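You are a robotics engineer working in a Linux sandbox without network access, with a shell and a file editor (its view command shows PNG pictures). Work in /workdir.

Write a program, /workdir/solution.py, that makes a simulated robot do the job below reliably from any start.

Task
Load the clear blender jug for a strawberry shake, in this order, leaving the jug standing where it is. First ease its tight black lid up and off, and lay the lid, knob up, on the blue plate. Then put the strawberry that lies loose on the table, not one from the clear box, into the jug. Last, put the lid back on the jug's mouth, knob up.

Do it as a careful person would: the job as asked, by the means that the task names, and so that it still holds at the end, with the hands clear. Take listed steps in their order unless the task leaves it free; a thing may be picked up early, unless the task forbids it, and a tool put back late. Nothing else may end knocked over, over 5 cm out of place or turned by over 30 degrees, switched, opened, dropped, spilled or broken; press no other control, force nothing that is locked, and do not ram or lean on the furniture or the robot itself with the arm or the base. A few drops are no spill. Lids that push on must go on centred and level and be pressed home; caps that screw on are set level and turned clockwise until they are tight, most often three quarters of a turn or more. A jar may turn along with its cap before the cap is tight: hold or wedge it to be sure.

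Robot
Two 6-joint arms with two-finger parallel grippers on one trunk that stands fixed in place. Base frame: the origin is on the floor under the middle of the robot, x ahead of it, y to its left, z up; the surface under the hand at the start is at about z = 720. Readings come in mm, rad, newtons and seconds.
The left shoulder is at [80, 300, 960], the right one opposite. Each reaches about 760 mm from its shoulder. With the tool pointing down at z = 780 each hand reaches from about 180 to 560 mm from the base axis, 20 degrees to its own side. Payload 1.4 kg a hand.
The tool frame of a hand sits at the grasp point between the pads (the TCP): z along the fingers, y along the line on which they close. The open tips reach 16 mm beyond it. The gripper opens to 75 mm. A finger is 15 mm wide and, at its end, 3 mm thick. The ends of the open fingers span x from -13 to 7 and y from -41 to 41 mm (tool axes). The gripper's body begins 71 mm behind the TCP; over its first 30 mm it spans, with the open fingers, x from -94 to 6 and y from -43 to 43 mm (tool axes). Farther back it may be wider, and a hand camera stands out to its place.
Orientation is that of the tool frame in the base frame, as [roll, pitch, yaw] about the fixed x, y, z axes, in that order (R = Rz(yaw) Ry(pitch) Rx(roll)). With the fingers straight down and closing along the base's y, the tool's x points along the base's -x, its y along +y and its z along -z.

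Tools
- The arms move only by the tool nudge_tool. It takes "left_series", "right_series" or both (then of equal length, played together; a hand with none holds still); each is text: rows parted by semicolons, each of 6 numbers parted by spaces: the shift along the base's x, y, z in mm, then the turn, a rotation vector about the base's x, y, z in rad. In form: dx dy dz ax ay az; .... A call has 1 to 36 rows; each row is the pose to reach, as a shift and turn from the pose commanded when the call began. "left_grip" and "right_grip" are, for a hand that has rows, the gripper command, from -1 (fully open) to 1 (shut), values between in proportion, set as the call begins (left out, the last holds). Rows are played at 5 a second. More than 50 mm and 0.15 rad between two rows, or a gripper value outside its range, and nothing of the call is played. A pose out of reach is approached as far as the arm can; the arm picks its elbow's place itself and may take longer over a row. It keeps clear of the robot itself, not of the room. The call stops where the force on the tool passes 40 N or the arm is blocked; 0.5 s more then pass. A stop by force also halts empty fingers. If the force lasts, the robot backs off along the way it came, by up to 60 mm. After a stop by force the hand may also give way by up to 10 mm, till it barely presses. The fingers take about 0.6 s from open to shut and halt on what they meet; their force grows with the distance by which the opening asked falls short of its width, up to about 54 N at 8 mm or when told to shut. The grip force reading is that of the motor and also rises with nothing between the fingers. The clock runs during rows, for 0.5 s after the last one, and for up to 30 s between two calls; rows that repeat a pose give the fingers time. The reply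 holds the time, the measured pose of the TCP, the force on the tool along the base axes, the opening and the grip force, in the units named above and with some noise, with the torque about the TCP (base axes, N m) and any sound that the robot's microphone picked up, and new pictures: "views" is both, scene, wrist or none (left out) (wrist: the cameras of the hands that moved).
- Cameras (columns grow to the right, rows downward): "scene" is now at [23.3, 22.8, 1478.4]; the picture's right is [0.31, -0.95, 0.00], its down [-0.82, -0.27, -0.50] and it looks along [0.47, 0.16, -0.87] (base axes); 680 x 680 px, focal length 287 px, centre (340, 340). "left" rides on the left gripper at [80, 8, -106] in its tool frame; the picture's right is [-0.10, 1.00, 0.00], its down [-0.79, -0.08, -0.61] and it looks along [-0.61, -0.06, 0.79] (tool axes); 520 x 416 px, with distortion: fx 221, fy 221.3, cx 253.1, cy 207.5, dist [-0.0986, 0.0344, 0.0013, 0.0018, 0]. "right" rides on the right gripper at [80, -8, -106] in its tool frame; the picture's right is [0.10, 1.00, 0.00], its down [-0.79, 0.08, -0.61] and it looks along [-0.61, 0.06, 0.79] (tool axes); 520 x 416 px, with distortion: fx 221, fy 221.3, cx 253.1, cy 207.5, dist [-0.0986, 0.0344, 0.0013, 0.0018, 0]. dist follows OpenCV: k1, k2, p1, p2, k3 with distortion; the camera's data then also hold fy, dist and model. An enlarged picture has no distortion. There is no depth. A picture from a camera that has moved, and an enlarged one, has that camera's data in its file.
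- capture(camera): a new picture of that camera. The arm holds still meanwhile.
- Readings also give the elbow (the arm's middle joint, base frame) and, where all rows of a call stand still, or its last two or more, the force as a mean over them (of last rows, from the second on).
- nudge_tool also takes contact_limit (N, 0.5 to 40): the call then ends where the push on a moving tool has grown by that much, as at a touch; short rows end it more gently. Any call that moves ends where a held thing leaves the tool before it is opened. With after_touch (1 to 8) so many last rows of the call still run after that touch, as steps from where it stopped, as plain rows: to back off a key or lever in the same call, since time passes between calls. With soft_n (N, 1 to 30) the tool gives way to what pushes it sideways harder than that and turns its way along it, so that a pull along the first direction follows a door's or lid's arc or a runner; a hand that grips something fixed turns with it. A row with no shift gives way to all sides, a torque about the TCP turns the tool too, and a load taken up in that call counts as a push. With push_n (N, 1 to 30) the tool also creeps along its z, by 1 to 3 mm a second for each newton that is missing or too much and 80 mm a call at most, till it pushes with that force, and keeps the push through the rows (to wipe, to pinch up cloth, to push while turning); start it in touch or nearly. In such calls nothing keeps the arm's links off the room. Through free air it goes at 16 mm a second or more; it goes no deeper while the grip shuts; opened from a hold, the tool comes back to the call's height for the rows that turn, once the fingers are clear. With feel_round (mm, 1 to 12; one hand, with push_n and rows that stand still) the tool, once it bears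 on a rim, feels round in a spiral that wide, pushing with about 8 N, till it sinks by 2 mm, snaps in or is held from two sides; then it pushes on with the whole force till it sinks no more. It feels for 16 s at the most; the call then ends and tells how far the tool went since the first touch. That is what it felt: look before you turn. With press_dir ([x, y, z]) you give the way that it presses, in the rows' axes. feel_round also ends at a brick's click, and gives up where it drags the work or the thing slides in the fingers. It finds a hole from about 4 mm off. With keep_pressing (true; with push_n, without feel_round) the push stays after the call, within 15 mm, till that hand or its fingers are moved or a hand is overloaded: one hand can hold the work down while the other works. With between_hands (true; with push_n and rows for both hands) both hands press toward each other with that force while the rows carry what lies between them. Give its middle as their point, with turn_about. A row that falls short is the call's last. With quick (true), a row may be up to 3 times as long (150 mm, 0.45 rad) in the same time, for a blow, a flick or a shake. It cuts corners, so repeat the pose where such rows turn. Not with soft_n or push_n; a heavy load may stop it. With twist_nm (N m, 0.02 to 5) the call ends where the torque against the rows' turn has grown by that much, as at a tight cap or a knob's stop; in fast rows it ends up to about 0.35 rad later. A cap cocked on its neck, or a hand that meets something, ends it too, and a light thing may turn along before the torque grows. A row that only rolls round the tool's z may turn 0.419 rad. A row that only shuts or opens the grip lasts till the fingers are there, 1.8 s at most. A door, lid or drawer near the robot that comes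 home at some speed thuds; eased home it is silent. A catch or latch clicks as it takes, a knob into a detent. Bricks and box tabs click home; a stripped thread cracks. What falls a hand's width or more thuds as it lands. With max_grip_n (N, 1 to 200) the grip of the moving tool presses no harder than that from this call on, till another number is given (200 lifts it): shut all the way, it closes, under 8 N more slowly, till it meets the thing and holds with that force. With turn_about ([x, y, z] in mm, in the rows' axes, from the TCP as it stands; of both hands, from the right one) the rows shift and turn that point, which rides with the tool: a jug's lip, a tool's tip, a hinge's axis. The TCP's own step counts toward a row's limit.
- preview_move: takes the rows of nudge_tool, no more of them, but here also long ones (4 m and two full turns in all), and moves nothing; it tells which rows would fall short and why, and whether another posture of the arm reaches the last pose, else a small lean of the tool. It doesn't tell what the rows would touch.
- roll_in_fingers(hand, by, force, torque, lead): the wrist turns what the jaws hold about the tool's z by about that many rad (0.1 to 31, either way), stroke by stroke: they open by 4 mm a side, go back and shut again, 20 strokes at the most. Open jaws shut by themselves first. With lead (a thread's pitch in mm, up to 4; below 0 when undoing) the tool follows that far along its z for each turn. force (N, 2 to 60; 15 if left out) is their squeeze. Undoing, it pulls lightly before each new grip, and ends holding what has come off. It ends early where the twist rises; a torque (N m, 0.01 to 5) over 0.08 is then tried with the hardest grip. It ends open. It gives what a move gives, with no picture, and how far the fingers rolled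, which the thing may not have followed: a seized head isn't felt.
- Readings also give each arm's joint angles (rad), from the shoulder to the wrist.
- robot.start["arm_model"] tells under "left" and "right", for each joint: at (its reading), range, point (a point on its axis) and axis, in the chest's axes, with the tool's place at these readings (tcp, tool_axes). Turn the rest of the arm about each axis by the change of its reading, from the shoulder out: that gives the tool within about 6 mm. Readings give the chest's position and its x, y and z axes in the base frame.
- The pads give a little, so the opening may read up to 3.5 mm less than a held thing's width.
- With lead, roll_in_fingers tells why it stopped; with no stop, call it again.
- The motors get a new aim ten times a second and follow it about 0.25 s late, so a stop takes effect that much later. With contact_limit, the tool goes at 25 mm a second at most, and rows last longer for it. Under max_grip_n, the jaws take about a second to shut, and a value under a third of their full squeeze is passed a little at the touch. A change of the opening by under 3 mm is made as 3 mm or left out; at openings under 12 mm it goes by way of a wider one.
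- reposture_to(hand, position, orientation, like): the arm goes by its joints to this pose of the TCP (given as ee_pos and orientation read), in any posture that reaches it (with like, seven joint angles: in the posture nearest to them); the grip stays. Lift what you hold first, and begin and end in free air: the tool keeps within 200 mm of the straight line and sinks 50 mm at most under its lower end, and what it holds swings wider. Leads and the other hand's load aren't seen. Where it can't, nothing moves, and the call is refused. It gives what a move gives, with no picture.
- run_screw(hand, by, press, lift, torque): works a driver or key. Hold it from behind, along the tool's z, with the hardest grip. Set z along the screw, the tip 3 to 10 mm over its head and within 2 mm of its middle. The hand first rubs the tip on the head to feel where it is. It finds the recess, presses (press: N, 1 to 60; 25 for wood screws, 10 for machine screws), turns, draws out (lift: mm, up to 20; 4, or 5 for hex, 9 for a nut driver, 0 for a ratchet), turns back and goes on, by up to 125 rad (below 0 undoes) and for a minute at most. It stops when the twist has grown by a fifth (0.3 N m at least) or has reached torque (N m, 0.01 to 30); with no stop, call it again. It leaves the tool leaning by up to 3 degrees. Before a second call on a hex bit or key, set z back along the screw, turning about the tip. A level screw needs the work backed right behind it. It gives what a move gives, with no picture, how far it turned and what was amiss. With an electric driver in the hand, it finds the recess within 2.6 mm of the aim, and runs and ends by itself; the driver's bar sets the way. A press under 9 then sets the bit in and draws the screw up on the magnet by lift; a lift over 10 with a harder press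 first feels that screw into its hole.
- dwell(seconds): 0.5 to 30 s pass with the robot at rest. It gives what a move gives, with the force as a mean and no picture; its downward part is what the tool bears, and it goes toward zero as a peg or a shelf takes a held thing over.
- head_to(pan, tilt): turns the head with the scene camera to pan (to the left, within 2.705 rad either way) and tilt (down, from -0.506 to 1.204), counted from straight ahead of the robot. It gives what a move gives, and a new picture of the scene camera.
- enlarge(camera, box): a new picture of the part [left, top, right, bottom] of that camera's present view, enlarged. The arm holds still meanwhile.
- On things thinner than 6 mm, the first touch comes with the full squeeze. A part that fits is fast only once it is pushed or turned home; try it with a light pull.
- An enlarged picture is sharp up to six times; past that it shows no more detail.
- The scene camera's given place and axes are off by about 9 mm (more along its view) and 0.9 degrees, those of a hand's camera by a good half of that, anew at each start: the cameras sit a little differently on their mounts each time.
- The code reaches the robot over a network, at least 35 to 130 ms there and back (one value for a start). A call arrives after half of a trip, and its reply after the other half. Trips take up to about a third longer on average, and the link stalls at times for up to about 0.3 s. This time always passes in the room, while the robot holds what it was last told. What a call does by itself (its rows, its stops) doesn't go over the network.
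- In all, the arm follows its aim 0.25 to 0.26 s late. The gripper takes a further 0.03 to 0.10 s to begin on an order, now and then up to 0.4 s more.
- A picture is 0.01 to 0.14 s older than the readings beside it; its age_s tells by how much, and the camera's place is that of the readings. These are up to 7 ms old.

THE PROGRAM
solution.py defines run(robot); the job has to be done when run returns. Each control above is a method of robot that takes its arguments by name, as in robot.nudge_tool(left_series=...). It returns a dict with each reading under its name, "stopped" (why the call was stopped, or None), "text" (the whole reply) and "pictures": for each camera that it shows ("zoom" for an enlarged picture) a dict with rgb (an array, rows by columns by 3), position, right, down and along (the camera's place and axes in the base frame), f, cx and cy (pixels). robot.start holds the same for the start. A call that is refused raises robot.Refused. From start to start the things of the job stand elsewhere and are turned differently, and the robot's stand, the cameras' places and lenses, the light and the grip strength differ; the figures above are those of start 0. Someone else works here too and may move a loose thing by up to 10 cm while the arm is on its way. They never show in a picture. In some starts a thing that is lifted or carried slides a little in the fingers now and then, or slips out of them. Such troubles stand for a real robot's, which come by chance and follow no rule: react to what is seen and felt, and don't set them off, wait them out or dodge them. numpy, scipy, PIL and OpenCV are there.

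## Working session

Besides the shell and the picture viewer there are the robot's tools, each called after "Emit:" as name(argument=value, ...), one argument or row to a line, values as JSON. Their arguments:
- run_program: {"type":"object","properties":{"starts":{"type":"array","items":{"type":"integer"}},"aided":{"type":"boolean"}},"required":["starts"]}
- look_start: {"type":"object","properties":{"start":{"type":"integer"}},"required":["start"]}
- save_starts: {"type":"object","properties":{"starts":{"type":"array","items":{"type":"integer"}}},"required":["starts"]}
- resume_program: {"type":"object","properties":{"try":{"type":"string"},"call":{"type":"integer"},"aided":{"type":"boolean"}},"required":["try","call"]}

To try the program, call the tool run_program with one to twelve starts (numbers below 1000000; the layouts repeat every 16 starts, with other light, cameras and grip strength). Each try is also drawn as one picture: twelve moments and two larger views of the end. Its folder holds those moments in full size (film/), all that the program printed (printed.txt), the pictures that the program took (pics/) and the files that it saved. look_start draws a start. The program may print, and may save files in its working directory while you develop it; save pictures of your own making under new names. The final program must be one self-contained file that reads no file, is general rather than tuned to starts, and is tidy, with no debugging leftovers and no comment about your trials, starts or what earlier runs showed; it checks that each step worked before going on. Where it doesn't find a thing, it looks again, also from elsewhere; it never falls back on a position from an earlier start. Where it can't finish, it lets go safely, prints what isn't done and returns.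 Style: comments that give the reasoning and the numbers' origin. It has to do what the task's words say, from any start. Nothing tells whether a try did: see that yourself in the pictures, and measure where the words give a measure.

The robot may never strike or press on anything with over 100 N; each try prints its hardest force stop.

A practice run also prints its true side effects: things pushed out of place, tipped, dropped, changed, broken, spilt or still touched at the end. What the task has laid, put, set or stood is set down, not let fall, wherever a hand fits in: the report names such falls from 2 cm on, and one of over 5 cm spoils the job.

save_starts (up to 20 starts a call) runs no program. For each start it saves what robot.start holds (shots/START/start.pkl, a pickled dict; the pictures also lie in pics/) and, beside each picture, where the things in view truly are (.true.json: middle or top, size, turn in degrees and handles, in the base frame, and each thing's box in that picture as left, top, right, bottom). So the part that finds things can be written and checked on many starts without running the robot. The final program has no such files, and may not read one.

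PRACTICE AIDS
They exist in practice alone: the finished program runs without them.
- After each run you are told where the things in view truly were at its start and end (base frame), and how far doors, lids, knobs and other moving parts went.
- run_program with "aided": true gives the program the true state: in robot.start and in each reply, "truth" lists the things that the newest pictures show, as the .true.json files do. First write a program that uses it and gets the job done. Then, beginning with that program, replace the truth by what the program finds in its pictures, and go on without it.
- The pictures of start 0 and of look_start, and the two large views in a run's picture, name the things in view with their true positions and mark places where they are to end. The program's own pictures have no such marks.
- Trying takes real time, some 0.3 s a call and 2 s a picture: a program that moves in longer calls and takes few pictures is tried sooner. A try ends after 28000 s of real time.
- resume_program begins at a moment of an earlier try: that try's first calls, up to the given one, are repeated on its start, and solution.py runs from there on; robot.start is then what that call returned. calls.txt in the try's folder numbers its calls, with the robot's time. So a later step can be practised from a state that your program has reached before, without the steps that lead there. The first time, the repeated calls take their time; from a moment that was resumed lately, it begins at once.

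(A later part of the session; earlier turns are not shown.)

```bash
cd /workdir; sed -n 420,830p dev/main.py
```

```text
        if arm.pos[2] > hover[2] + 30:
            arm.go(hover, rot, hold=1)
        lid, match = fit_lid(arm.look(), lid, grid(40, 40, 4, range(-25, 26, 5)))
        LOG('hover', lid, match)
        if match < (CLEAR_VIEW if lid[2] > MOUTH - 50 else FAIR_VIEW):
            raise Setback("the lid isn't under the %s hand" % arm.side)
        return lid

    def gauge(self, arm):
        """The seated lid is level and at a known place, so it shows the errors of an arm's readings."""
        tilt = self.least_tilt(arm, 36, 60)
        lid = self.look_at_lid(arm, np.r_[self.seat[:3] + arm.offset, 0, 0], arm.heading_to(self.seat), tilt, 60)
        upright = lid_rotation(lid).T
        arm.bend = arm.read_rot.T @ upright @ arm.rot
        arm.offset = arm.pos + upright @ (lid[:3] - arm.pos) - self.seat[:3]
        LOG('gauge', arm.side, arm.offset, np.degrees(turn_of(arm.bend)), np.degrees(tilt))
        arm.park()

    def clearance(self, arm, points):
        """The least distance of these points (the arm's coordinates) from the jug and its handle."""
        points = points - self.seat[:3] - arm.offset
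        wall = np.hypot(np.hypot(points[:, 0], points[:, 1]) - WALL_RADIUS, np.maximum(points[:, 2], 0))
        handle = np.linalg.norm(points[:, None] - self.handle, axis=2) - HANDLE_RADIUS
        return min(wall.min() - 1.5, handle.min(initial=np.inf))

    def way_is_free(self, arm, poses, points, margin):
        """Whether the arm reaches these poses and keeps a margin from the jug between them."""
        for (start, start_rot), (end, end_rot) in zip(poses, poses[1:]):
            twist = turn_of(end_rot @ start_rot.T)
            for share in np.linspace(0, 1, 2 + int(np.linalg.norm(end - start) / 20)):
                placed = start + share * (end - start) + points @ (turn(share * twist) @ start_rot).T
                if self.clearance(arm, placed) < margin:
                    return False
        return all(arm.reaches(*pose) for pose in poses)

    # --- the lid (left hand)

    def lid_heading(self, place):
        """The hand comes from the shoulder's side, or slantwise where the arm can't fold enough."""
        arm = self.left
        for slant in np.radians([0, -15, 15, -30, 30, -45, 45, -60, 60]):
            heading = arm.heading_to(place) + slant
            rot = hand_rotation(heading, self.tilt)
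            grip = place[:3] + KNOB_FOOT * UP - rot @ TIP
            if self.way_is_free(arm, [(np.r_[grip[:2], MOUTH + 90], rot), (grip, rot)], hand_points(OPEN), 10):
                return heading
        raise OutOfReach("the left hand has no free way to the lid's place")

    def take_lid(self, lid):
        arm = self.left
        heading = self.lid_heading(lid[:3] + arm.offset)
        lid = self.look_at_lid(arm, lid + np.r_[arm.offset, 0, 0], heading, self.tilt, 25)
        for height in (40, 26) + (KNOB_FOOT,) * 5:
            rot = lid_rotation(lid) @ hand_rotation(heading, self.tilt)
            arm.trim(lid[:3] + lid_rotation(lid) @ (height * UP) - rot @ TIP, rot, step=8, hold=1)
            lid, match = fit_lid(arm.look(), lid, NEARBY, AT_REST)
            miss = lid_rotation(lid).T @ (arm.pos + arm.rot @ TIP - lid[:3]) - KNOB_FOOT * UP
            LOG('near', lid, match, 'miss', miss)
            if match < PART_VIEW:
                raise Setback("the lid has moved under the hand")
            # Further off than this, the closing fingers would drag the lid or pinch only the knob's edge.
            if np.hypot(*miss[:2]) < 2.5 and miss[2] < 1.5:
                break
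        arm.way_in = [(np.r_[arm.pos[:2], MOUTH + 90], hand_rotation(heading, self.tilt))]
        arm.grasp((44, 55))   # the knob is 49 mm wide, and hard
        self.note_lid(lid)
        return self.see_held_lid(AT_REST), heading

    def note_lid(self, lid):
        arm = self.left
        self.lid_in_hand = arm.rot.T @ (lid[:3] - arm.pos), arm.rot.T @ lid_rotation(lid) @ UP

    def held_lid(self):
        """The held lid's pose by the arm's readings."""
        middle, axis = (self.left.rot @ vector for vector in self.lid_in_hand)
        return np.r_[self.left.pos + middle, -np.arcsin(axis[1]), np.arcsin(axis[0])]

    def see_held_lid(self, spread=FREE):
        """Measures anew how the lid sits in the fingers, since it may have slid."""
        view, expected = self.left.look(), self.held_lid()
        lid, match = fit_lid(view, expected, NEARBY, spread)
        for lean in grid(0.3, 0.3, 0.15)[:, :2] if spread is FREE and match < CLEAR_VIEW else ():
            lid, match = max((lid, match), fit_lid(view, expected + np.r_[0, 0, 0, lean], NEARBY),
                             key=lambda fit: fit[1])
        LOG('held', lid, match, 'slid', lid - expected)
        if match < PART_VIEW:
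            raise Setback("the lid isn't seen in the fingers")
        self.note_lid(lid)
        return lid

    def lid_grip(self, place, heading):
        """The hand's pose that has the held lid level at a place."""
        middle, axis = self.lid_in_hand
        rot = hand_rotation(heading, self.tilt)
        rot = turn(np.cross(rot @ axis, UP)) @ rot
        return place - rot @ middle, rot

    def lift_lid(self, lid, heading):
        """Slowly up by more than the skirt's depth."""
        for _ in range(10):
            self.left.trim(*self.lid_grip(np.r_[lid[:2], self.held_lid()[2] + 10], heading), step=4)
            if self.held_lid()[2] > lid[2] + 18:
                return
        raise Setback("the lid doesn't come up")

    def ease_off(self, lid, heading):
        """Draws the lid out of the mouth; if the jug comes along, sets it down and rocks the lid."""
        arm = self.left
        self.follow_jug(self.jug_view(), 50)
        # Where the lid sits now is where this arm has to bring it back to.
        arm.offset = lid[:3] - self.seat[:3]
        for rock in (0.04, 0.07, 0.1):
            self.lift_lid(lid, heading)
            # A foot that has risen by 18 mm seems some 12 mm further from the head camera.
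            foot, match = fit_foot(self.jug_view(), self.foot, 0)
            LOG('ease', foot - self.foot, match, self.foot_match)
            if match > 0.5 * self.foot_match:
                return
            self.set_down(lid[:3], heading, leeway=4, force=1.5)
            for side in (1, -2, 2, -1):
                arm.shift(twist=side * rock * level_direction(heading), hold=1)
        self.set_down(lid[:3], heading, leeway=4, force=1.5)
        arm.let_go()
        raise Setback("the jug comes up with its lid")

    def set_down(self, place, heading, leeway, force):
        """Lowers the lid until it bears within leeway of the place's height, then presses it.

        The force reading is mostly the joints' friction, so a touch is told by the hand
        ceasing to sink. The press is taken back at the end, or the opened hand would jump.
        """
        arm = self.left
        stalls, pressed = 0, 0.0
        for _ in range(30):
            lid = self.held_lid()
            gap = lid[2] - place[2]
            if stalls and gap < leeway:
                pressed += arm.press(lid[:3], 1.5)
            else:
                # The soft wrist pushes the lid 2 mm ahead at the touch, so the last 9 mm aim that much short.
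                aim = place - (2 if gap < 9 else 0) * level_direction(heading)
                arm.trim(*self.lid_grip(np.r_[aim[:2], lid[2] - np.clip(gap + 1, 3, 6)], heading), step=3)
            stalls = stalls + 1 if lid[2] - self.held_lid()[2] < 1.5 else 0
            LOG('lower', self.held_lid() - np.r_[place, 0, 0], pressed)
            if stalls and pressed >= force:
                arm.press(lid[:3], 1.5 - pressed)
                return
            if stalls > 3 and not pressed:
                break
        raise Setback("the lid comes to rest too high")

    def lay_lid(self):
        arm = self.left
        for _ in range(4):
            rest = self.plate + LID_ON_PLATE * UP + arm.offset
            heading = self.lid_heading(rest)
            high, low = np.r_[rest[:2], MOUTH + arm.offset[2] + 55], rest + 50 * UP
            if not all(self.clearance(arm, LID[0] + place) > 8 for place in np.linspace(high, rest, 12)):
                raise Setback("the plate is too close to the jug")
            arm.enter(self.lid_grip(high, heading))
            arm.go(*self.lid_grip(low, heading), hold=1)
            lid = self.see_held_lid()
            # The plate is sought again over 110 mm, as far as someone may have moved it.
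            view = self.close_up(self.plate + 20 * UP, 220)
            plate, match = fit_plate(view, self.plate, grid(112, 112, 8))
            LOG('plate', plate, match)
            if match < 0.25:
                raise Setback("the plate isn't under the lid")
            moved, self.plate = apart(plate, self.plate), plate
            if moved < 20:
                break
        # The arm's errors here differ from those at the jug; the head sees lid and plate together.
        seen, match = fit_lid(view, lid - np.r_[arm.offset, 0, 0], grid(20, 20, 4, range(-15, 16, 5)))
        LOG('head lid', seen, match, 'offset', lid[:3] - seen[:3], 'was', arm.offset)
        rest = self.plate + LID_ON_PLATE * UP + (lid[:3] - seen[:3] if match > FAIR_VIEW else arm.offset)
        arm.trim(*self.lid_grip(rest + 18 * UP, heading), step=10)
        self.set_down(rest, heading, leeway=12, force=3)
        arm.let_go()

    def seat_lid(self):
        arm = self.left
        heading = arm.heading_to(self.seat)
        arm.enter(self.lid_grip(self.seat[:3] + arm.offset + 55 * UP, heading))
        self.see_held_lid()
        arm.trim(*self.lid_grip(self.seat[:3] + arm.offset + 32 * UP, heading), step=8, hold=1)
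        self.see_held_lid()
        self.follow_jug(self.jug_view(), 14)
        self.set_down(self.seat[:3] + arm.offset, heading, leeway=4, force=self.seating_force)
        arm.let_go()

    def is_seated(self, lid):
        """Within the skirt's play, and as low and level as it was found. The head camera tells
        that to half a millimetre; a lid with its skirt on the rim is 6 mm too high."""
        miss = lid - self.seat
        return apart(lid, self.seat) < 6 and abs(miss[2]) < 2 and np.hypot(*miss[3:]) < 0.035

    # --- the strawberry

    def plan_grasp(self, berry):
        """An arm and its poses on the strawberry, 80 mm over it and high above it.

        Best is an upright hand that shuts across the widest ring. It turns and leans away
        from that as far as reach and the jug ask for it; leant by more than 40 degrees, its
        camera would come within 25 mm of the table.
        """
        leans = [np.zeros(3)] + [size * level_direction(way) for size in np.radians([12, 22, 30, 35, 40])
                                 for way in np.radians(np.arange(0, 360, 30))]
        options = []
        for arm in self.arms:
            # Further askew, the pads would meet the cone's flank or crush its tip.
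            for skew, cost in ((0, 0), (15, 1), (-15, 1), (30, 4), (-30, 4)):
                for yaw in berry[3] + np.radians([skew, skew + 180]):
                    for lean in leans:
                        rot = turn(lean) @ hand_rotation(yaw, 0)
                        slope = abs(rot[2, 1])   # of the closing line: one finger nears the table
                        if slope < 0.27:
                            options.append((cost + (slope / 0.12) ** 2 + 8 * lean @ lean + 12 * (arm is self.left)
                                            - 0.5 * np.cos(yaw - arm.heading_to(berry)), arm, rot))
        points = hand_points(BERRY_OPENING)
        for _, arm, rot in sorted(options, key=lambda option: option[0]):
            grip = self.berry_grip(berry + np.r_[arm.offset, 0, 0], rot)
            if apart(grip, arm.pivots[0]) > 700 or not self.way_is_free(arm, [(grip, rot), (grip + 80 * UP, rot)], points, 18):
                continue
            outward = level_direction(arm.heading_to(grip) - np.pi / 2)
            for tilt in np.radians([0, 15, 30, 45]):
                high = np.r_[grip[:2], HIGH + arm.offset[2]], turn(tilt * outward) @ rot
                if self.way_is_free(arm, [(grip + 80 * UP, rot), high], points, 18):
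                    return arm, rot, high
        raise OutOfReach("no hand has a free way to the strawberry")

    @staticmethod
    def berry_grip(berry, rot):
        """Where the TCP goes. Seen askew, the strawberry's middle lies further toward its tip."""
        axis = level_direction(berry[3])
        middle = berry[:3] - 11 * abs(axis @ rot[:, 1]) * axis
        return middle - rot @ PINCH + max(0, abs(rot[2, 1]) * BERRY_OPENING / 2 - 3) * UP

    @staticmethod
    def find_berry_again(arm, berry):
        """The first look from the hand, whose readings may be a centimetre or two off."""
        seen, match = fit_berry(arm.look(), berry, grid(35, 35, 5, range(-35, 36, 5)), 12)
        LOG('see berry', seen, match)
        if match < FAIR_VIEW or abs(seen[3] - berry[3]) > 0.45:
            raise Setback("the strawberry has moved")
        return np.r_[seen[:3], berry[3:]]

    @staticmethod
    def follow_berry(arm, berry):
        """In the hand's shadow the outline can be too dull to fit; a red middle then shows
        that the strawberry is still there."""
        view = arm.look()
        seen, match = fit_berry(view, berry, grid(5, 5, 5, (-5, 0, 5)), 4)
        LOG('see berry', seen, match)
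        if match > 0.68:
            return np.r_[seen[:3], berry[3:]]
        if np.percentile(sample(view.redness(), view.pixel(berry[:3] + block([-9] * 3, [9] * 3))), 25) < RED:
            raise Setback("the strawberry has moved")
        return berry

    def take_berry(self, berry):
        arm, rot, high = self.plan_grasp(berry)
        LOG('plan', arm.side, rot[:, 2], np.degrees(np.arcsin(level_direction(berry[3]) @ rot[:, 1])), high[1][:, 2])
        berry = berry + np.r_[arm.offset, 0, 0]
        arm.enter(high, (self.berry_grip(berry, rot) + 80 * UP, rot), opening=BERRY_OPENING, step=25, hold=1)
        berry = self.find_berry_again(arm, berry)
        grip = self.berry_grip(berry, rot)
        if not self.way_is_free(arm, [(grip + 80 * UP, rot), (grip, rot)], hand_points(BERRY_OPENING), 6):
            raise Setback("the strawberry isn't where it was planned for")
        # At 45 mm the fingertips are still above the strawberry.
        for height in (45, 20, 0, 0, 0, 0):
            arm.trim(self.berry_grip(berry, rot) + height * UP, rot, step=10, hold=1)
            berry = self.follow_berry(arm, berry)
            miss = arm.pos - self.berry_grip(berry, rot)
            LOG('miss', miss)
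            if np.hypot(*miss[:2]) < 4 and miss[2] < 4:
                break
        arm.way_in[-1] = arm.pos + 80 * UP, rot
        arm.grasp((38, 58), soft=True)   # under 38 mm the pads are on the taper
        arm.trim(arm.pos + 30 * UP, rot, step=8)
        return arm

    def plan_release(self, arm):
        """The gripper is wider than the mouth, so only the fingers go in: as deep as they fit."""
        mouth = self.seat[:3] + arm.offset
        points = hand_points(arm.held_width + 14)
        options = []
        for tilt, slant, ahead in product(np.radians(np.arange(0, 71, 5)), np.radians([0, -25, 25]), (0, 12, -12)):
            heading = arm.heading_to(mouth) + slant
            rot, place = hand_rotation(heading, tilt), mouth + ahead * level_direction(heading)
            for depth in range(40, -16, -5):
                if self.clearance(arm, place - depth * UP + points @ rot.T) > 12:
                    options.append((depth, [(place - depth * UP, rot), (place + 55 * UP, rot)]))
                    break
        for _, poses in sorted(options, key=lambda option: -option[0]):
            if self.way_is_free(arm, poses, points, 12):
                LOG('release', _, np.degrees(np.arccos(-poses[0][1][2, 2])))
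                return poses
        raise OutOfReach("the %s hand has no free way into the jug" % arm.side)

    def put_berry_in(self, arm):
        (low, rot), (high, _) = self.plan_release(arm)
        arm.enter((high, rot), step=20)
        arm.trim(high - 25 * UP, rot, step=10, hold=1)
        arm.trim(low + 10 * UP, rot, step=8)
        arm.trim(low, rot, step=5, hold=1)
        LOG('release miss', arm.pos - low)
        arm.let_go(arm.width + 14)

    # --- the steps

    def lid_to_plate(self):
        arm = self.left
        if arm.held_width:
            self.plate = self.find_plate()
        else:
            lid = self.find_lid([MOUTH, TABLE + 15])
            self.follow_jug(self.jug_view(), 110, least=15)
            lift = self.ease_off if self.is_seated(lid) else self.lift_lid
            lift(*self.take_lid(lid))
        self.lay_lid()
        arm.park()
        lid, self.plate = self.find_lid([TABLE + LID_ON_PLATE, MOUTH]), self.find_plate()
        # The lid's rim is 26 mm narrower than the plate's.
        if apart(lid, self.plate) > 22 or lid[2] > TABLE + 40 or np.hypot(*lid[3:]) > 0.12:
            raise Setback("the lid doesn't lie on the plate")

    def berry_to_jug(self):
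        arm = next((arm for arm in self.arms if arm.held_width), None)
        if arm is None:
            view = self.jug_view()
            # With the lid off, the foot's own shadow can pass for a shift of 10 mm.
            self.follow_jug(view, 100, least=15)
            self.handle = fit_handle(view, self.seat[:3])
            LOG('handle', np.degrees(np.arctan2(self.handle[0, 1], self.handle[0, 0])))
            berry = self.find_berry()
            if berry is None:
                return
            arm = self.take_berry(berry)
        self.put_berry_in(arm)
        arm.park()
        if not self.berry_in_jug():
            raise Setback("the strawberry isn't in the jug")

    def lid_to_jug(self):
        arm = self.left
        if not arm.held_width:
            lid = self.find_lid([TABLE + LID_ON_PLATE, MOUTH])
            self.follow_jug(self.jug_view(), 100, least=15)
            self.lift_lid(*self.take_lid(lid))
        self.seat_lid()
        arm.park()
        lid = self.find_lid([MOUTH, TABLE + 15])
        self.follow_jug(self.jug_view(), 14)
        LOG('end', lid - self.seat)
        if not self.is_seated(lid):
            self.seating_force += 3
            raise Setback("the lid isn't home on the jug")

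    def attempt(self, step):
        for _ in range(ATTEMPTS):
            try:
                step()
                return True
            except (Setback, self.robot.Refused) as setback:
                print("Setback:", setback)
                LOG('SETBACK', setback)
                for arm in self.arms if isinstance(setback, OutOfReach) else ():
                    arm.limits[2, 0] = max(arm.limits[2, 0] - 0.15, ELBOW_AT_NEED)
                self.back_off()
        return False

    def back_off(self, give_up=False):
        """Frees the hands. What they hold is kept, or on giving up put back where it was taken."""
        for arm in self.arms:
            for _ in range(2):   # a second time if the thing slips out on the way
                try:
                    if arm.held_width and give_up:
                        way_in, grip = arm.taken_at
                        arm.enter(*way_in)
                        arm.trim(grip[0] + 20 * UP, grip[1], step=15)
                        arm.trim(grip[0] - 5 * UP, grip[1], step=5)
                        arm.let_go()
                    if arm.held_width:
                        arm.leave()
                    else:
                        arm.park()
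                    break
                except (Setback, self.robot.Refused) as setback:
                    print("Setback:", setback)

    def run(self):
        steps = [(self.survey, "finding the jug and the plate"),
                 (self.lid_to_plate, "laying the lid on the plate"),
                 (self.berry_to_jug, "putting the strawberry into the jug"),
                 (self.lid_to_jug, "putting the lid back on")]
        for number, (step, _) in enumerate(steps):
            if not self.attempt(step):
                self.back_off(give_up=True)
                print("Not done:", "; ".join(name for _, name in steps[number:]))
                return
        print("Done: the strawberry is in the jug and the lid is back on.")


def run(robot):
    Job(robot).run()
```

```bash
cd /workdir; cat dev/tail.py dev/build.sh dev/ed.py dev/sh.sh dev/util.py dev/t12.py dev/t11.py dev/mont.py; ls runs | tail -20
```

```text
# ---- development wrapper
import pickle as _pk
np.set_printoptions(precision=1, suppress=True, linewidth=200)
_OUT=open('log.txt','w')
def LOG_OUTLINE(*a): pass
def LOG(*a):
    def f(x):
        if isinstance(x,tuple): return ' '.join(str(f(y)) for y in x)
        if isinstance(x,np.ndarray) and x.shape==(5,): return '%s %s'%(x[:3],np.degrees(x[3:]))
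        return '%.2f'%x if isinstance(x,float) else x
    _OUT.write(' '.join(str(f(x)) for x in a)+'\n'); _OUT.flush()
class _Logged:
    def __init__(s,robot):
        s.r=robot; s.start=robot.start; s.Refused=robot.Refused; s.log=[('start',{},s.strip(robot.start))]; s.n=0
    def strip(s,r):
        d=dict(r)
        if 'pictures' in d: d['pictures']={k:{a:b for a,b in p.items() if a!='rgb'} for k,p in d['pictures'].items()}
        return d
    def __getattr__(s,n):
        def f(**k):
            r=getattr(s.r,n)(**k); s.log.append((n,k,s.strip(r))); s.n+=1
            if n in ('capture','enlarge'):
                LOG('  #%d'%s.n,n,k['camera'],'|',' | '.join('%s %s t%s y%s'%(t['name'].split()[-1],[int(c) for c in t['centre']],t.get('tilt'),int(t.get('yaw',0))) for t in r.get('truth') or [] if t['name'] in ('blender lid','blender jug','strawberry','side plate')))
            for l in r['text'].split('\n'):
                if l.startswith('heard') or 'out of reach' in l: LOG('     #%d'%s.n,l)
            return r
        return f
_run=run
def run(robot):
    L=_Logged(robot)
    try: _run(L)
    finally:
        _pk.dump(L.log,open('log.pkl','wb'))
cd /workdir; cat dev/vis.py dev/main.py dev/tail.py > solution.py; python3 -c "import ast;ast.parse(open('solution.py').read())"
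def edit(fn, pairs):
    s=open(fn).read()
    for a,b in pairs:
        assert s.count(a)==1,(s.count(a),a)
        s=s.replace(a,b)
    open(fn,'w').write(s)
def between(fn,a,b,new):
    s=open(fn).read(); i=s.index(a); j=s.index(b,i) if b else len(s)
    open(fn,'w').write(s[:i]+new+s[j:])
# usage: sh.sh run from to  -> compact log
awk -v a="$2" -v b="$3" 'BEGIN{on=0} $0~a{on=1} on{print} on&&b!=""&&$0~b{exit}' runs/$1/log.txt | sed 's/  */ /g; s/\[ /[/g; s/ \]/]/g' | sed -E "s/\| plate [^|]*//; s/\| jug [^|]*//" | cut -c1-170
import json,cv2,numpy as np,pickle,glob
from mont import mont
np.set_printoptions(precision=2, suppress=True, linewidth=170)
def load(path):
    path=path.replace('.png','')
    d=json.load(open(path+'.json')); d['rgb']=cv2.imread(path+'.png')[:,:,::-1].copy(); return d
def start(s): return pickle.load(open(f'/workdir/shots/{s}/start.pkl','rb'))
def true(s,cam='scene'): return {t['name']:t for t in json.load(open(f'/workdir/shots/{s}/pics/000_{cam}.true.json'))['things']}
def draw(view,DBG,k=1,im=None):
    if im is None: im=cv2.resize(view.rgb[:,:,::-1],None,fx=k,fy=k,interpolation=cv2.INTER_CUBIC)
    for p,a in zip(DBG['px'],DBG['agree']):
        cv2.circle(im,tuple(np.round(((p+.5)*k-.5)*16).astype(int).tolist()),16,(0,255,0) if a else (0,0,255),-1,cv2.LINE_AA,4)
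    return im
from util import *
src=open('vis.py').read()
DBG={}
def LOG_OUTLINE(p,a): DBG['px']=p; DBG['agree']=a
exec(src)
if __name__=='__main__':
  ims=[]
  for n in ('123_zoom','124_zoom','128_right','130_right','146_right','211_right'):
    v=View(load('../runs/047_start46/pics/'+n))
    spots=red_spots(v,742); spot=min(spots,key=lambda s:apart(s[0],[500,-340]))[0]
    red=np.clip(v.redness()/0.24,0,1)
    best=None
    for yaw in np.radians([200,215,230,245,260]):
      for pitch in (-0.9,-0.7,-0.5):
        b,m=seek_body(v,-0.45*red,np.clip(2*red-0.5,0,1),BERRY,berry_rotation,np.r_[spot,yaw,pitch],grid(10,10,5,(-10,0,10)),(12,12,12,0.4,0.3),band=5)
        if best is None or m>best[1]: best=(b,m)
    b,m=fit_body(v,-0.45*red,BERRY,berry_rotation,best[0],(12,12,12,0.4,0.3),3)
    print(n,b[:3],np.degrees(b[3:]),m)
    k=400/ (70*v.f[0]/np.linalg.norm(b[:3]-v.eye)); im=draw(v,DBG,k); c=((v.pixel(b[:3])+.5)*k).astype(int)
    im=cv2.copyMakeBorder(im,250,250,250,250,cv2.BORDER_CONSTANT); ims.append(im[c[1]+30:c[1]+470,c[0]+30:c[0]+470])
  mont(ims,3,'/tmp/m.png')
from t5 import *
V=pickle.load(open('berryviews.pkl','rb'))
o=[]
for f,c,y in V:
    if 'zoom' not in f: continue
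    v=View(load(f)); spot,size=min(red_spots(v,742),key=lambda s:apart(s[0],c)); b,m=berry_at(v,spot)
    o.append('%.0f/%.2f/%.2f'%((np.degrees(b[3]-y)+180)%360-180,m,size))
print(' '.join(o))
for s in range(16):
    v=View(start(s)['pictures']['scene']); print(s,[(p[:2].round().tolist(),round(z,2)) for p,z in red_spots(v,742)],true(s)['strawberry']['centre'],end='; ')
print()
for run in sorted(glob.glob('../runs/01[269]_start*')):
    L=pickle.load(open(run+'/log.pkl','rb')); fs=sorted(glob.glob(run+'/pics/*.png'))[3:]
    P=[(n,k,r) for n,k,r in L[1:] if n in('capture','enlarge')]
    seat=np.array(re.search(r'seat \[(.*?)\]',open(run+'/log.txt').read()).group(1).split(),float); o=[]
    for f,(n,k,r) in zip(fs,P):
        if n!='enlarge': continue
        v=View(load(f)); 
        if np.linalg.norm(v.pixel(seat-80*UP)-340)>30: continue
        t=[x for x in r.get('truth') or [] if x['name']=='strawberry']; inj=bool(t) and t[0]['centre'][2]>750
        sp=[(p,z) for p,z in red_spots(v,767) if apart(p,seat)<70]
        if sp or inj: o.append('%s %.2f %.0f'%('in' if inj else 'OUT',sum(z for _,z in sp),apart(np.average([p for p,_ in sp],0,[z for _,z in sp]),seat) if sp else -1))
    print(run[8:],o[:2])
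import sys,cv2,numpy as np
def mont(ims,cols,out):
    h=max(i.shape[0] for i in ims);w=max(i.shape[1] for i in ims)
    rows=(len(ims)+cols-1)//cols
    M=np.zeros((rows*h,cols*w,3),np.uint8)
    for k,i in enumerate(ims):
        M[k//cols*h:k//cols*h+i.shape[0],k%cols*w:k%cols*w+i.shape[1]]=i
    cv2.imwrite(out,M)
if __name__=='__main__':
    mont([cv2.imread(f) for f in sys.argv[3:]],int(sys.argv[2]),sys.argv[1])
040_start39
041_start17
042_start39
043_start17
044_start39
045_start33
046_start20
047_start41
047_start42
047_start43
047_start44
047_start45
047_start46
047_start47
047_start49
047_start50
047_start51
047_start52
047_start55
048_start46
```

```bash
cd /workdir/dev; sed -i "s/'123_zoom',//" t12.py; python3 t12.py; cd ..; cat runs/047_start46/printed.txt | head -30; ls runs/048_start46 runs/048_start46/pics
```

```text
124_zoom [ 488.68 -339.27  770.06] [227.58 -35.05] 0.7045454545454546
128_right [ 496.16 -353.36  751.1 ] [226.97 -41.99] 0.7631578947368421
130_right [ 499.42 -352.84  748.14] [233.34 -55.62] 0.6176470588235294
146_right [ 499.27 -352.84  747.25] [235.85 -49.99] 0.6764705882352942
211_right [ 499.25 -353.03  746.88] [209.04 -47.76] 0.6756756756756757
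Setback: it slipped out of the right hand
Setback: the strawberry has moved
Setback: the strawberry has moved
Setback: the strawberry has moved
Setback: the strawberry has moved
Setback: the strawberry has moved
Setback: the strawberry has moved
Not done: putting the strawberry into the jug; putting the lid back on
runs/048_start46:
calls.txt
exp.txt
film
film.png
pics
printed.txt
solution.py

runs/048_start46/pics:
113_right.json
113_right.png
114_right.json
114_right.png
116_right.json
116_right.png
117_right.json
117_right.png
118_right.json
118_right.png
119_right.json
119_right.png
120_right.json
120_right.png
122_right.json
122_right.png
```

```bash
cd /workdir; sh dev/sh.sh 047_start46 "^handle" "" | grep -v "^left t\|^feel" | head -150
```

```text
handle -93.00
 #63 capture scene | 
 #64 enlarge scene | 
in jug 0 
 #65 enlarge scene | 
find berry [498.3 -355.6 742.] [492.4 -361.3 742.] [234. 0.] 0.93
plan right [0. 0. -1.] -0.00 [0.3 -0. -1.]
right t 69.50 pos [500.7 -377.3 981.2] by [239.7 23.5 -36.6] f [4.5 -0.3 2.6] w 71.10 0.10 
right t 71.70 pos [501. -375.7 808.3] by [0.8 1.3 -171.6] f [-4.7 0.5 0.9] w 71.10 0.10 
 #68 capture right | 
see berry [495.1 -359.4 748.2] [230.1 0.2] 0.86
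right t 73.30 pos [494.3 -363.2 788.4] by [-7.7 13.8 -13.1] f [4.7 -0.6 -0.7] w 71.10 0.00 
 #70 capture right | 
see berry [495.1 -358. 742.7] [230.9 0.9] 0.80
miss [0.9 -2.8 43.7]
right t 74.80 pos [497.3 -359.5 773.9] by [-0.9 2.8 -23.7] f [2.6 -0.5 1.6] w 71.10 0.00 
 #72 capture right | 
see berry [496. -357.3 738.6] [231. 1.7] 0.80
miss [3.1 0.3 33.3]
right t 76.40 pos [492.1 -359. 739.3] by [-3.1 -0.3 -33.3] f [-2.3 -0.6 1.4] w 71.10 0.00 
 #74 capture right | 
see berry [492.3 -363.9 743.7] [230.8 1.1] 0.69
miss [1.6 7.3 -6.4]
right t 77.50 pos [489.1 -362.1 738.3] by [-1.6 -7.3 6.4] f [3.6 1.3 -0.7] w 71.10 0.10 
 #76 capture right | 
see berry [491.9 -366. 743.8] [230.3 1.6] 0.67
miss [-1.4 4.2 -7.4]
right t 78.60 pos [488.7 -367.6 740.5] by [1.4 -4.2 7.4] f [4.7 0.8 -1.3] w 71.10 0.00 
 #78 capture right | 
see berry [492.7 -364.5 742.2] [229.9 2.3] 0.74
miss [-2.2 -0.6 -3.7]
right t 79.70 pos [488.7 -367.8 741.] by [0. 0. 0.] f [5.4 -0.2 -2.2] w 68.00 0.10 
right t 80.70 pos [488.4 -367.8 740.8] by [0. 0. 0.] f [5.2 0.4 -2.] w 65.00 0.10 
right t 81.60 pos [487.9 -367.8 741.] by [0. 0. 0.] f [3. 0.3 -2.] w 61.90 0.00 
right t 82.60 pos [487.5 -367.9 741.5] by [0. 0. 0.] f [4. 0.6 -1.5] w 59.10 0.00 
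right t 83.60 pos [486.9 -368.1 742.] by [0. 0. 0.] f [0.9 0.5 -1.8] w 56.00 0.00 
right t 84.60 pos [487.6 -367.9 741.7] by [0. 0. 0.] f [4.7 0. -1.6] w 53.00 0.10 
right t 85.50 pos [487.1 -367.8 742.3] by [0. 0. 0.] f [2.7 -0.8 -2.2] w 50.00 0.20 
right t 86.50 pos [487.6 -368. 742.] by [0. 0. 0.] f [-1.2 0.6 -1.4] w 46.90 0.10 
right t 87.50 pos [488. -368.2 742.2] by [0. 0. 0.] f [0.3 -0.2 -1.9] w 44.10 0.10 
right t 88.70 pos [488.1 -368.2 742.2] by [0. 0. 0.] f [1.3 0.8 -0.9] w 49.00 0.00 
right t 89.70 pos [488.1 -368.2 742.3] by [0. 0. 0.] f [0.5 0.5 -1.4] w 46.00 0.10 
right t 90.60 pos [488.1 -368.3 742.3] by [0. 0. 0.] f [1. -0.5 -1.3] w 43.10 0.10 
right t 91.80 pos [488.2 -368.2 742.4] by [0. 0. 0.] f [1. 0.9 -0.3] w 48.10 0.10 
right t 92.80 pos [488.2 -368.2 742.4] by [0. 0. 0.] f [1.5 0.1 -2.6] w 45.00 0.00 
right t 93.80 pos [488.2 -368.2 742.4] by [0. 0. 0.] f [1.5 -0.6 -0.7] w 42.40 1.20 
right t 97.30 pos [486.5 -368.4 770.1] by [0. 0. 30.] f [0.6 0.1 -2.1] w 42.20 0.10 
right t 100.40 pos [487.5 -368.5 771.7] by [0. 0. 0.] f [3.4 0.6 -2.7] w 39.10 0.00 
SETBACK it slipped out of the right hand
right t 102.30 pos [488.3 -369.1 818.9] by [1.2 0.9 48.8] f [-6.3 0.5 -1.2] w 39.10 0.10 
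right t 104.50 pos [504.9 -374. 976.] by [13.2 -6.9 156.7] f [7.1 0.1 2.4] w 39.10 0.20 
right t 107.50 pos [263.9 -403.3 1022.9] by [-244.9 -26. 39.] f [3.7 -0.4 2.3] w 75.00 0.20 
 #104 enlarge scene | 
foot [0.1 0.1 0.] 0.60 0.64
handle -93.00
 #105 capture scene | 
 #106 enlarge scene | 
in jug 0 
 #107 enlarge scene | 
find berry [500.7 -337.5 742.] [497.4 -343.9 742.] [252. 0.] 0.92
plan right [0. 0. -1.] -0.00 [0.3 -0. -1.]
right t 112.00 pos [500.3 -358.6 977.1] by [243.4 44.3 -47.3] f [-6.2 0. -1.5] w 71.10 0.00 
right t 114.10 pos [506.9 -357.6 811.1] by [7. -0.4 -167.5] f [-4.7 -0.1 0.8] w 71.10 0.00 
 #110 capture right | 
see berry [504.5 -327.7 697.] [234.5 0.1] 0.45
right t 116.60 pos [509.3 -333.1 747.6] by [-3.3 27. -67.1] f [-0.6 -0.6 1.6] w 71.10 0.10 
 #112 capture right | 
see berry [511.2 -333. 695.9] [250.5 -0.5] 0.41
SETBACK the strawberry has moved
right t 118.90 pos [501.7 -355.3 795.1] by [-2. -25.9 62.] f [-0.9 0.9 -1.8] w 71.10 0.10 
right t 119.70 pos [508.6 -359.3 810.5] by [5.6 -3.7 14.5] f [-1.9 -0.4 -2.2] w 71.10 0.00 
right t 122.00 pos [509.5 -361.7 975.4] by [-1.3 0.3 165.1] f [5. -0.9 0.2] w 71.10 0.10 
right t 125.60 pos [261.4 -400.3 1022.9] by [-249.5 -38.3 39.6] f [1.6 1. 1.] w 75.00 0.10 
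 #118 enlarge scene | 
foot [0.1 0.1 0.] 0.62 0.64
handle -93.00
 #119 capture scene | 
 #120 enlarge scene | 
in jug 0 
 #121 enlarge scene | 
find berry [500.7 -337.5 742.] [497.5 -343.9 742.] [252. 0.] 0.92
plan right [0. 0. -1.] -0.00 [0.3 -0. -1.]
right t 130.00 pos [504.6 -356.4 977.2] by [245.9 41.3 -47.3] f [-5.9 -1. -1.7] w 71.10 0.00 
right t 132.20 pos [507.3 -358.3 810.3] by [2.7 -2.6 -167.6] f [-9.9 0.6 1.6] w 71.10 0.20 
 #124 capture right | 
see berry [502.6 -329.8 701.2] [234. -0.3] 0.48
right t 134.50 pos [505.8 -337.1 750.8] by [-5.6 25.7 -62.1] f [0. -1.2 1.1] w 71.10 0.00 
 #126 capture right | 
see berry [512.5 -328.2 695.2] [274.3 -0.5] 0.45
SETBACK the strawberry has moved
right t 136.80 pos [501.6 -355. 796.] by [1.5 -21.9 58.8] f [0.2 0.3 -2.7] w 71.10 0.00 
right t 137.60 pos [507.6 -359.2 810.6] by [5.7 -4. 13.6] f [9.3 0.2 -1.] w 71.10 0.00 
right t 140.10 pos [509.5 -360.6 974.2] by [-0.3 0.2 165.] f [-5.8 -1.3 -3.7] w 71.10 0.00 
right t 143.70 pos [263.7 -400.9 1022.8] by [-249.5 -39.4 40.8] f [-0.5 -0.8 -0.4] w 75.00 0.10 
 #132 enlarge scene | 
foot [0.1 0.1 0.] 0.62 0.64
handle -93.00
 #133 capture scene | 
 #134 enlarge scene | 
in jug 0 
 #135 enlarge scene | 
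find berry [500.7 -337.5 742.] [497.4 -343.9 742.] [252. 0.] 0.92
plan right [0. 0. -1.] -0.00 [0.3 -0. -1.]
right t 148.10 pos [503.6 -357.7 976.8] by [243.6 41.9 -47.2] f [-0.6 0.4 -0.6] w 71.10 0.00 
right t 150.30 pos [507.9 -357.4 813.8] by [3.7 -1.3 -167.2] f [-4.8 0.9 1.5] w 71.10 0.10 
 #138 capture right | 
see berry [503.8 -328.4 698.9] [231.9 -0.1] 0.52
right t 152.80 pos [505. -335.6 748.2] by [-5. 26.2 -67.9] f [-0.4 -1.2 1.3] w 71.10 0.00 
 #140 capture right | 
see berry [492. -331.4 705.4] [235.7 -0.4] 0.34
SETBACK the strawberry has moved
right t 155.00 pos [501.9 -352.9 794.7] by [2.3 -23.4 61.4] f [5.6 0.8 -1.8] w 71.10 0.00 
right t 155.80 pos [507.2 -359. 808.8] by [5.4 -6.1 14.9] f [1.2 -0.1 -1.9] w 71.10 0.10 
right t 158.20 pos [510.2 -361.2 976.6] by [0.1 -0. 166.8] f [-0.6 0. -2.4] w 71.10 0.10 
right t 161.80 pos [262.8 -403.4 1023.1] by [-250.2 -38.8 38.4] f [4.3 -0.6 3.3] w 75.00 0.10 
 #146 enlarge scene | 
foot [0.1 0.1 0.] 0.62 0.64
handle -93.00
 #147 capture scene | 
 #148 enlarge scene | 
in jug 0 
 #149 enlarge scene | 
find berry [500.7 -337.5 742.] [497.4 -343.9 742.] [252. 0.] 0.91
plan right [0. 0. -1.] -0.00 [0.3 -0. -1.]
right t 166.20 pos [502.8 -356.5 976.9] by [244.5 44.4 -47.5] f [-2.6 -0.7 0.4] w 71.10 0.10 
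right t 168.40 pos [506.4 -358. 811.8] by [4.5 -2.5 -167.3] f [-5.6 -0.6 0.4] w 71.10 0.00 
 #152 capture right | 
see berry [503.7 -328.3 699.1] [236. 0.1] 0.45
right t 170.90 pos [508.9 -334.1 749.] by [-3.6 26.8 -65.7] f [-0.2 -1. 2.1] w 71.10 0.10 
 #154 capture right | 
see berry [512.2 -330.1 695.6] [277.6 -0.1] 0.41
SETBACK the strawberry has moved
right t 173.20 pos [499.7 -355.7 793.5] by [-1.6 -24.9 60.6] f [0.9 0.4 -3.1] w 71.10 0.10 
right t 173.90 pos [508.2 -358.2 810.9] by [7.6 -3.3 16.1] f [-5.3 1.2 -1.1] w 71.10 0.20 
right t 176.30 pos [510.6 -361.4 974.3] by [-0.9 -0.8 164.7] f [-3.7 0.3 -4.] w 71.10 0.10 
right t 179.90 pos [262.9 -400.9 1024.1] by [-250.6 -38.6 40.7] f [3. -2.2 2.5] w 75.00 0.10 
 #160 enlarge scene | 
foot [0.1 0.1 0.] 0.62 0.64
handle -93.00
 #161 capture scene | 
 #162 enlarge scene | 
in jug 0 
 #163 enlarge scene | 
find berry [500.7 -337.5 742.] [497.4 -343.9 742.] [252. 0.] 0.91
plan right [0. 0. -1.] -0.00 [0.3 -0. -1.]
right t 184.40 pos [502.8 -358.1 976.2] by [244.4 41.9 -48.5] f [-4.7 -0.8 -2.1] w 71.10 0.10 
right t 186.60 pos [506. -357.9 812.2] by [4.5 -0.9 -166.6] f [1.3 0.7 0.8] w 71.10 0.10 
 #166 capture right | 
see berry [503.9 -328.5 698.4] [232.6 -0.1] 0.48
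right t 189.10 pos [508.2 -334.6 749.1] by [-3. 26.5 -66.8] f [-1. -0.6 2.] w 71.10 0.10 
```

View /tmp/m.png

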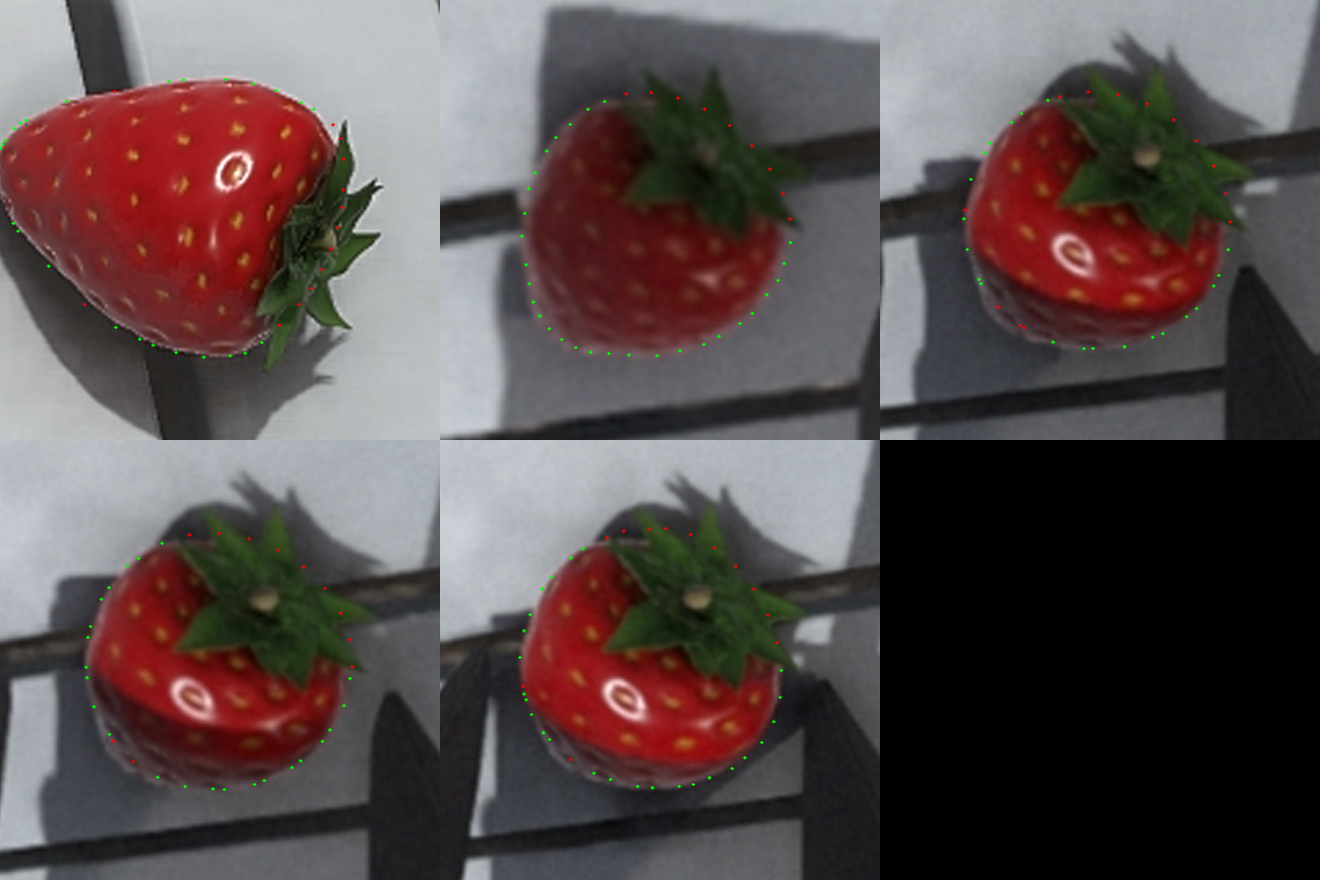

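```bash
cd /workdir; cat dev/pinches.py; python3 dev/pinches.py 047; cat dev/t5.py | head -12; for s in 41 42 43 45 47 49 50 51 52 55; do echo == $s; sh dev/sh.sh 047_start$s "^find berry" "^release" | grep "^find berry\|^plan\|^see berry\|^miss" | tr '\n' ';' | sed 's/see berry//g'; echo; done
```

```text
import pickle,glob,sys
for d in sorted(glob.glob('/workdir/runs/%s_*'%sys.argv[1])):
    L=pickle.load(open(d+'/log.pkl','rb')); out=[]
    for i,(n,k,r) in enumerate(L):
        if n=='nudge_tool' and 'right_series' in k:
            g=k.get('right_grip'); a=None if g is None else (1-g)*37.5
            if r['right_gripper_force']>0.5 or r['stopped']: out.append(('#%d %.1f>'%(i,a) if a else '')+'%.1f/%.1f'%(r['right_gripper_width'],r['right_gripper_force'])+('!' if r['stopped'] else ''))
    print(d[18:],' '.join(out))
start41 #85 44.5>44.4/1.9! 44.4/1.6 44.4/1.8 44.4/1.3 44.4/2.1 44.4/2.0 44.4/2.0 44.4/1.8
start42 #86 44.5>44.3/1.0 44.3/1.8 44.3/1.0 44.3/1.5 44.3/1.6 44.3/2.0 44.3/1.5 44.3/1.8
start43 #86 44.4>44.4/2.0! 44.4/1.5 44.4/1.8 44.4/2.1 44.4/1.6 44.4/1.8 44.4/1.7 44.4/2.1
start44 
start45 #85 44.5>44.4/2.0 44.4/1.8 44.4/1.3 44.4/1.4 44.4/1.6 44.4/1.4 44.4/1.4 44.4/1.8
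start46 #93 42.5>42.4/1.2
start47 #84 44.5>44.4/1.9 44.4/1.4 44.4/1.2 44.4/1.7 44.4/1.6 44.4/1.3 44.4/1.3 44.4/1.5 44.4/1.0
start49 #86 44.4>44.2/1.3 44.2/1.3 44.2/1.2 44.2/1.1 44.2/1.3 44.2/1.2 44.2/1.2 44.2/1.2 44.2/0.9
start50 #102 44.4>44.2/0.8 44.2/1.7 44.2/1.2 44.2/1.6 44.2/1.5 44.2/1.1 44.2/1.0 44.2/1.6
start51 #83 44.6>44.5/2.2 44.5/2.3 44.5/2.1 44.5/1.4 44.5/2.3 44.5/1.9 44.5/1.9 44.5/1.9 44.5/2.2
start52 #86 44.4>44.2/1.5 44.2/1.9 44.2/1.5 44.2/1.6 44.2/2.0 44.2/1.2 44.2/1.3 44.2/1.7
start55 #83 44.4>44.2/1.7! 44.2/1.5 44.2/2.0 44.2/1.0 44.2/1.5 44.2/1.7 44.2/1.3 44.2/1.6
from util import *
import re,sys
exec(open('vis.py').read())
DBG={}
def LOG_OUTLINE(p,a): DBG['px']=p; DBG['agree']=a
def pics(run):
    """(pic dict, truth) for each picture with the strawberry on the table"""
    L=pickle.load(open(run+'/log.pkl','rb')); fs=sorted(glob.glob(run+'/pics/*.png'))[3:]
    P=[(n,k,r) for n,k,r in L[1:] if n in('capture','enlarge')]
    assert len(P)==len(fs),(len(P),len(fs))
    for f,(n,k,r) in zip(fs,P):
        t=[x for x in r.get('truth') or [] if x['name']=='strawberry']
== 41
find berry [461.8 -287.6 742.] [453.3 -287.7 742.] [186. 0.] 0.94;plan right [0. 0. -1.] 0.00 [0.3 0. -1.]; [447.7 -290.8 744.3] [187.3 -0.4] 0.91; [446.8 -292.6 744.4] [187.1 -0.5] 0.81;miss [5. 4.6 45.4]; [447. -292.6 743.1] [187.2 -0.7] 0.79;miss [0.7 0.5 22.1]; [447.7 -292.3 742.7] [187.3 -1.3] 0.81;miss [-1.7 -0.7 -1.2];
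== 42
find berry [450.6 -334.3 742.] [456.4 -328.8 742.] [36. 0.] 0.96;plan right [0. 0. -1.] 0.00 [0.3 -0. -1.]; [479.4 -348.9 750.5] [33.7 -0.1] 0.93; [480. -347.7 746.1] [33.8 0.1] 0.95;miss [4.5 -0.5 53.]; [482.1 -345.1 744.] [33.4 -1.5] 0.90;miss [-2.2 -2.9 21.]; [481.9 -343.3 744.3] [34. 1.1] 0.82;miss [-1.5 -3.1 -1.9];
== 43
find berry [541.1 -226.3 742.] [533.1 -228.8 742.] [204. 0.] 0.94;plan right [0.2 0.1 -1.] 0.13 [0.4 0.1 -0.9]; [543.9 -239.2 747.8] [203.9 -0.2] 0.76; [541.9 -240.7 748.1] [203.7 -1.4] 0.81;miss [5.7 2.2 47.4]; [542.6 -240.4 746.3] [203.4 -1.6] 0.76;miss [-0.3 1.2 22.2]; [543.2 -240.1 744.7] [204.5 0.3] 0.75;miss [-0.2 0.5 1.8];
== 45
find berry [524.4 -182.5 742.] [527.8 -184.3 742.] [330. 0.] 0.96;plan right [0. 0. -1.] 0.00 [0.2 0.1 -1.]; [514.4 -170.3 750.8] [332.2 -0.] 1.00; [515.5 -171.2 749.] [332.1 -0.1] 1.00;miss [2.9 0.6 49.4]; [516.2 -172.4 746.] [331.5 -1.2] 1.00;miss [0.2 1.4 24.]; [516.6 -174.2 745.2] [331.5 0.7] 0.95;miss [-3.8 1.2 -2.7];
== 47
find berry [520.9 -207.6 742.] [513.4 -204.8 742.] [162. 0.] 0.90;plan right [0.2 -0.1 -1.] -0.25 [0.4 -0.1 -0.9]; [516. -214. 743.2] [167.3 0.4] 0.77; [515.9 -213.7 742.1] [167.5 1.2] 0.79;miss [3.5 -0.9 48.2]; [516.8 -212.7 741.3] [165.6 0.2] 0.76;miss [-0.1 -1.5 20.8]; [517.4 -211.8 740.6] [165.9 0.4] 0.79;miss [-1.5 -1.7 0.6];
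== 49
find berry [627.3 -150.5 742.] [631.1 -149.6 742.] [6. 0.] 0.95;plan right [0.6 -0. -0.8] 1.39 [0.8 0. -0.6]; [629.7 -134.9 731.] [3.2 -1.9] 0.90; [629.3 -134.7 730.4] [5. -0.4] 0.81;miss [3.8 -1.9 50.2]; [636.9 -134.3 727.9] [-12.2 0.5] 0.75;miss [-6.7 -1.5 21.1]; [636.9 -133.4 728.7] [-12.3 -0.4] 0.61;miss [-2.7 1.4 0.3];
== 50
find berry [517.3 -180. 742.] [515.4 -170.9 742.] [96. 0.] 0.94;plan right [0. 0. -1.] 0.00 [0.2 0.1 -1.]; [523.4 -182. 753.5] [95.9 -0.6] 0.93; [522.8 -183.1 750.4] [95.5 -0.9] 1.00;miss [2.8 3.6 49.8]; [521. -183.4 747.7] [94.7 2.] 0.95;miss [1.4 1.3 23.8]; [518.9 -182. 744.4] [95.1 1.2] 0.93;miss [3.2 -1.4 4.5]; [517.7 -180.3 744.2] [95.7 1.4] 0.95;miss [0.1 -3.3 -2.9];
== 51
find berry [536.2 -232.2 742.] [541.5 -229.1 742.] [24. 0.] 0.95;plan right [0.2 0.1 -1.] -0.13 [0.4 0.1 -0.9]; [551. -229.7 748.1] [24.5 -0.4] 0.97; [551.4 -232.2 747.4] [24.4 -0.7] 0.95;miss [3.1 6.2 49.4]; [552.1 -232.1 745.9] [24.7 -1.2] 0.97;miss [-1.5 1.7 21.8]; [552.4 -231.7 745.5] [26.1 -1.5] 0.97;miss [-0.4 -0.3 -1.9];
== 52
find berry [546.7 -307.8 742.] [541.3 -302. 742.] [132. 0.] 0.90;plan right [0. 0. -1.] 0.00 [0.5 0. -0.9]; [534.7 -296.7 746.5] [130. 0.5] 0.95; [534.6 -296.9 747.4] [129.8 -0.5] 0.81;miss [-2.5 0.6 36.3]; [534.5 -296.4 747.] [129.9 -0.2] 0.81;miss [0.4 -0.1 23.2]; [534.4 -296.3 747.1] [129. -1.8] 0.81;miss [3.6 -0.8 8.4]; [534.5 -296.7 745.6] [128.6 -1.1] 0.81;miss [-1.4 -0.2 -0.3];
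== 55
find berry [393.3 -161.2 742.] [397.6 -164. 742.] [324. 0.] 0.95;plan right [0. 0. -1.] -0.00 [0. 0. -1.]; [385.1 -156.6 752.1] [322.8 0.3] 0.98; [384.6 -160. 750.7] [323.9 1.3] 1.00;miss [-1. 3.4 45.6]; [385.4 -161.8 747.6] [324.7 1.6] 0.97;miss [-0.6 3.4 23.6]; [385.7 -164.1 745.3] [323.8 1.4] 0.90;miss [-0.5 1.4 2.4];
```

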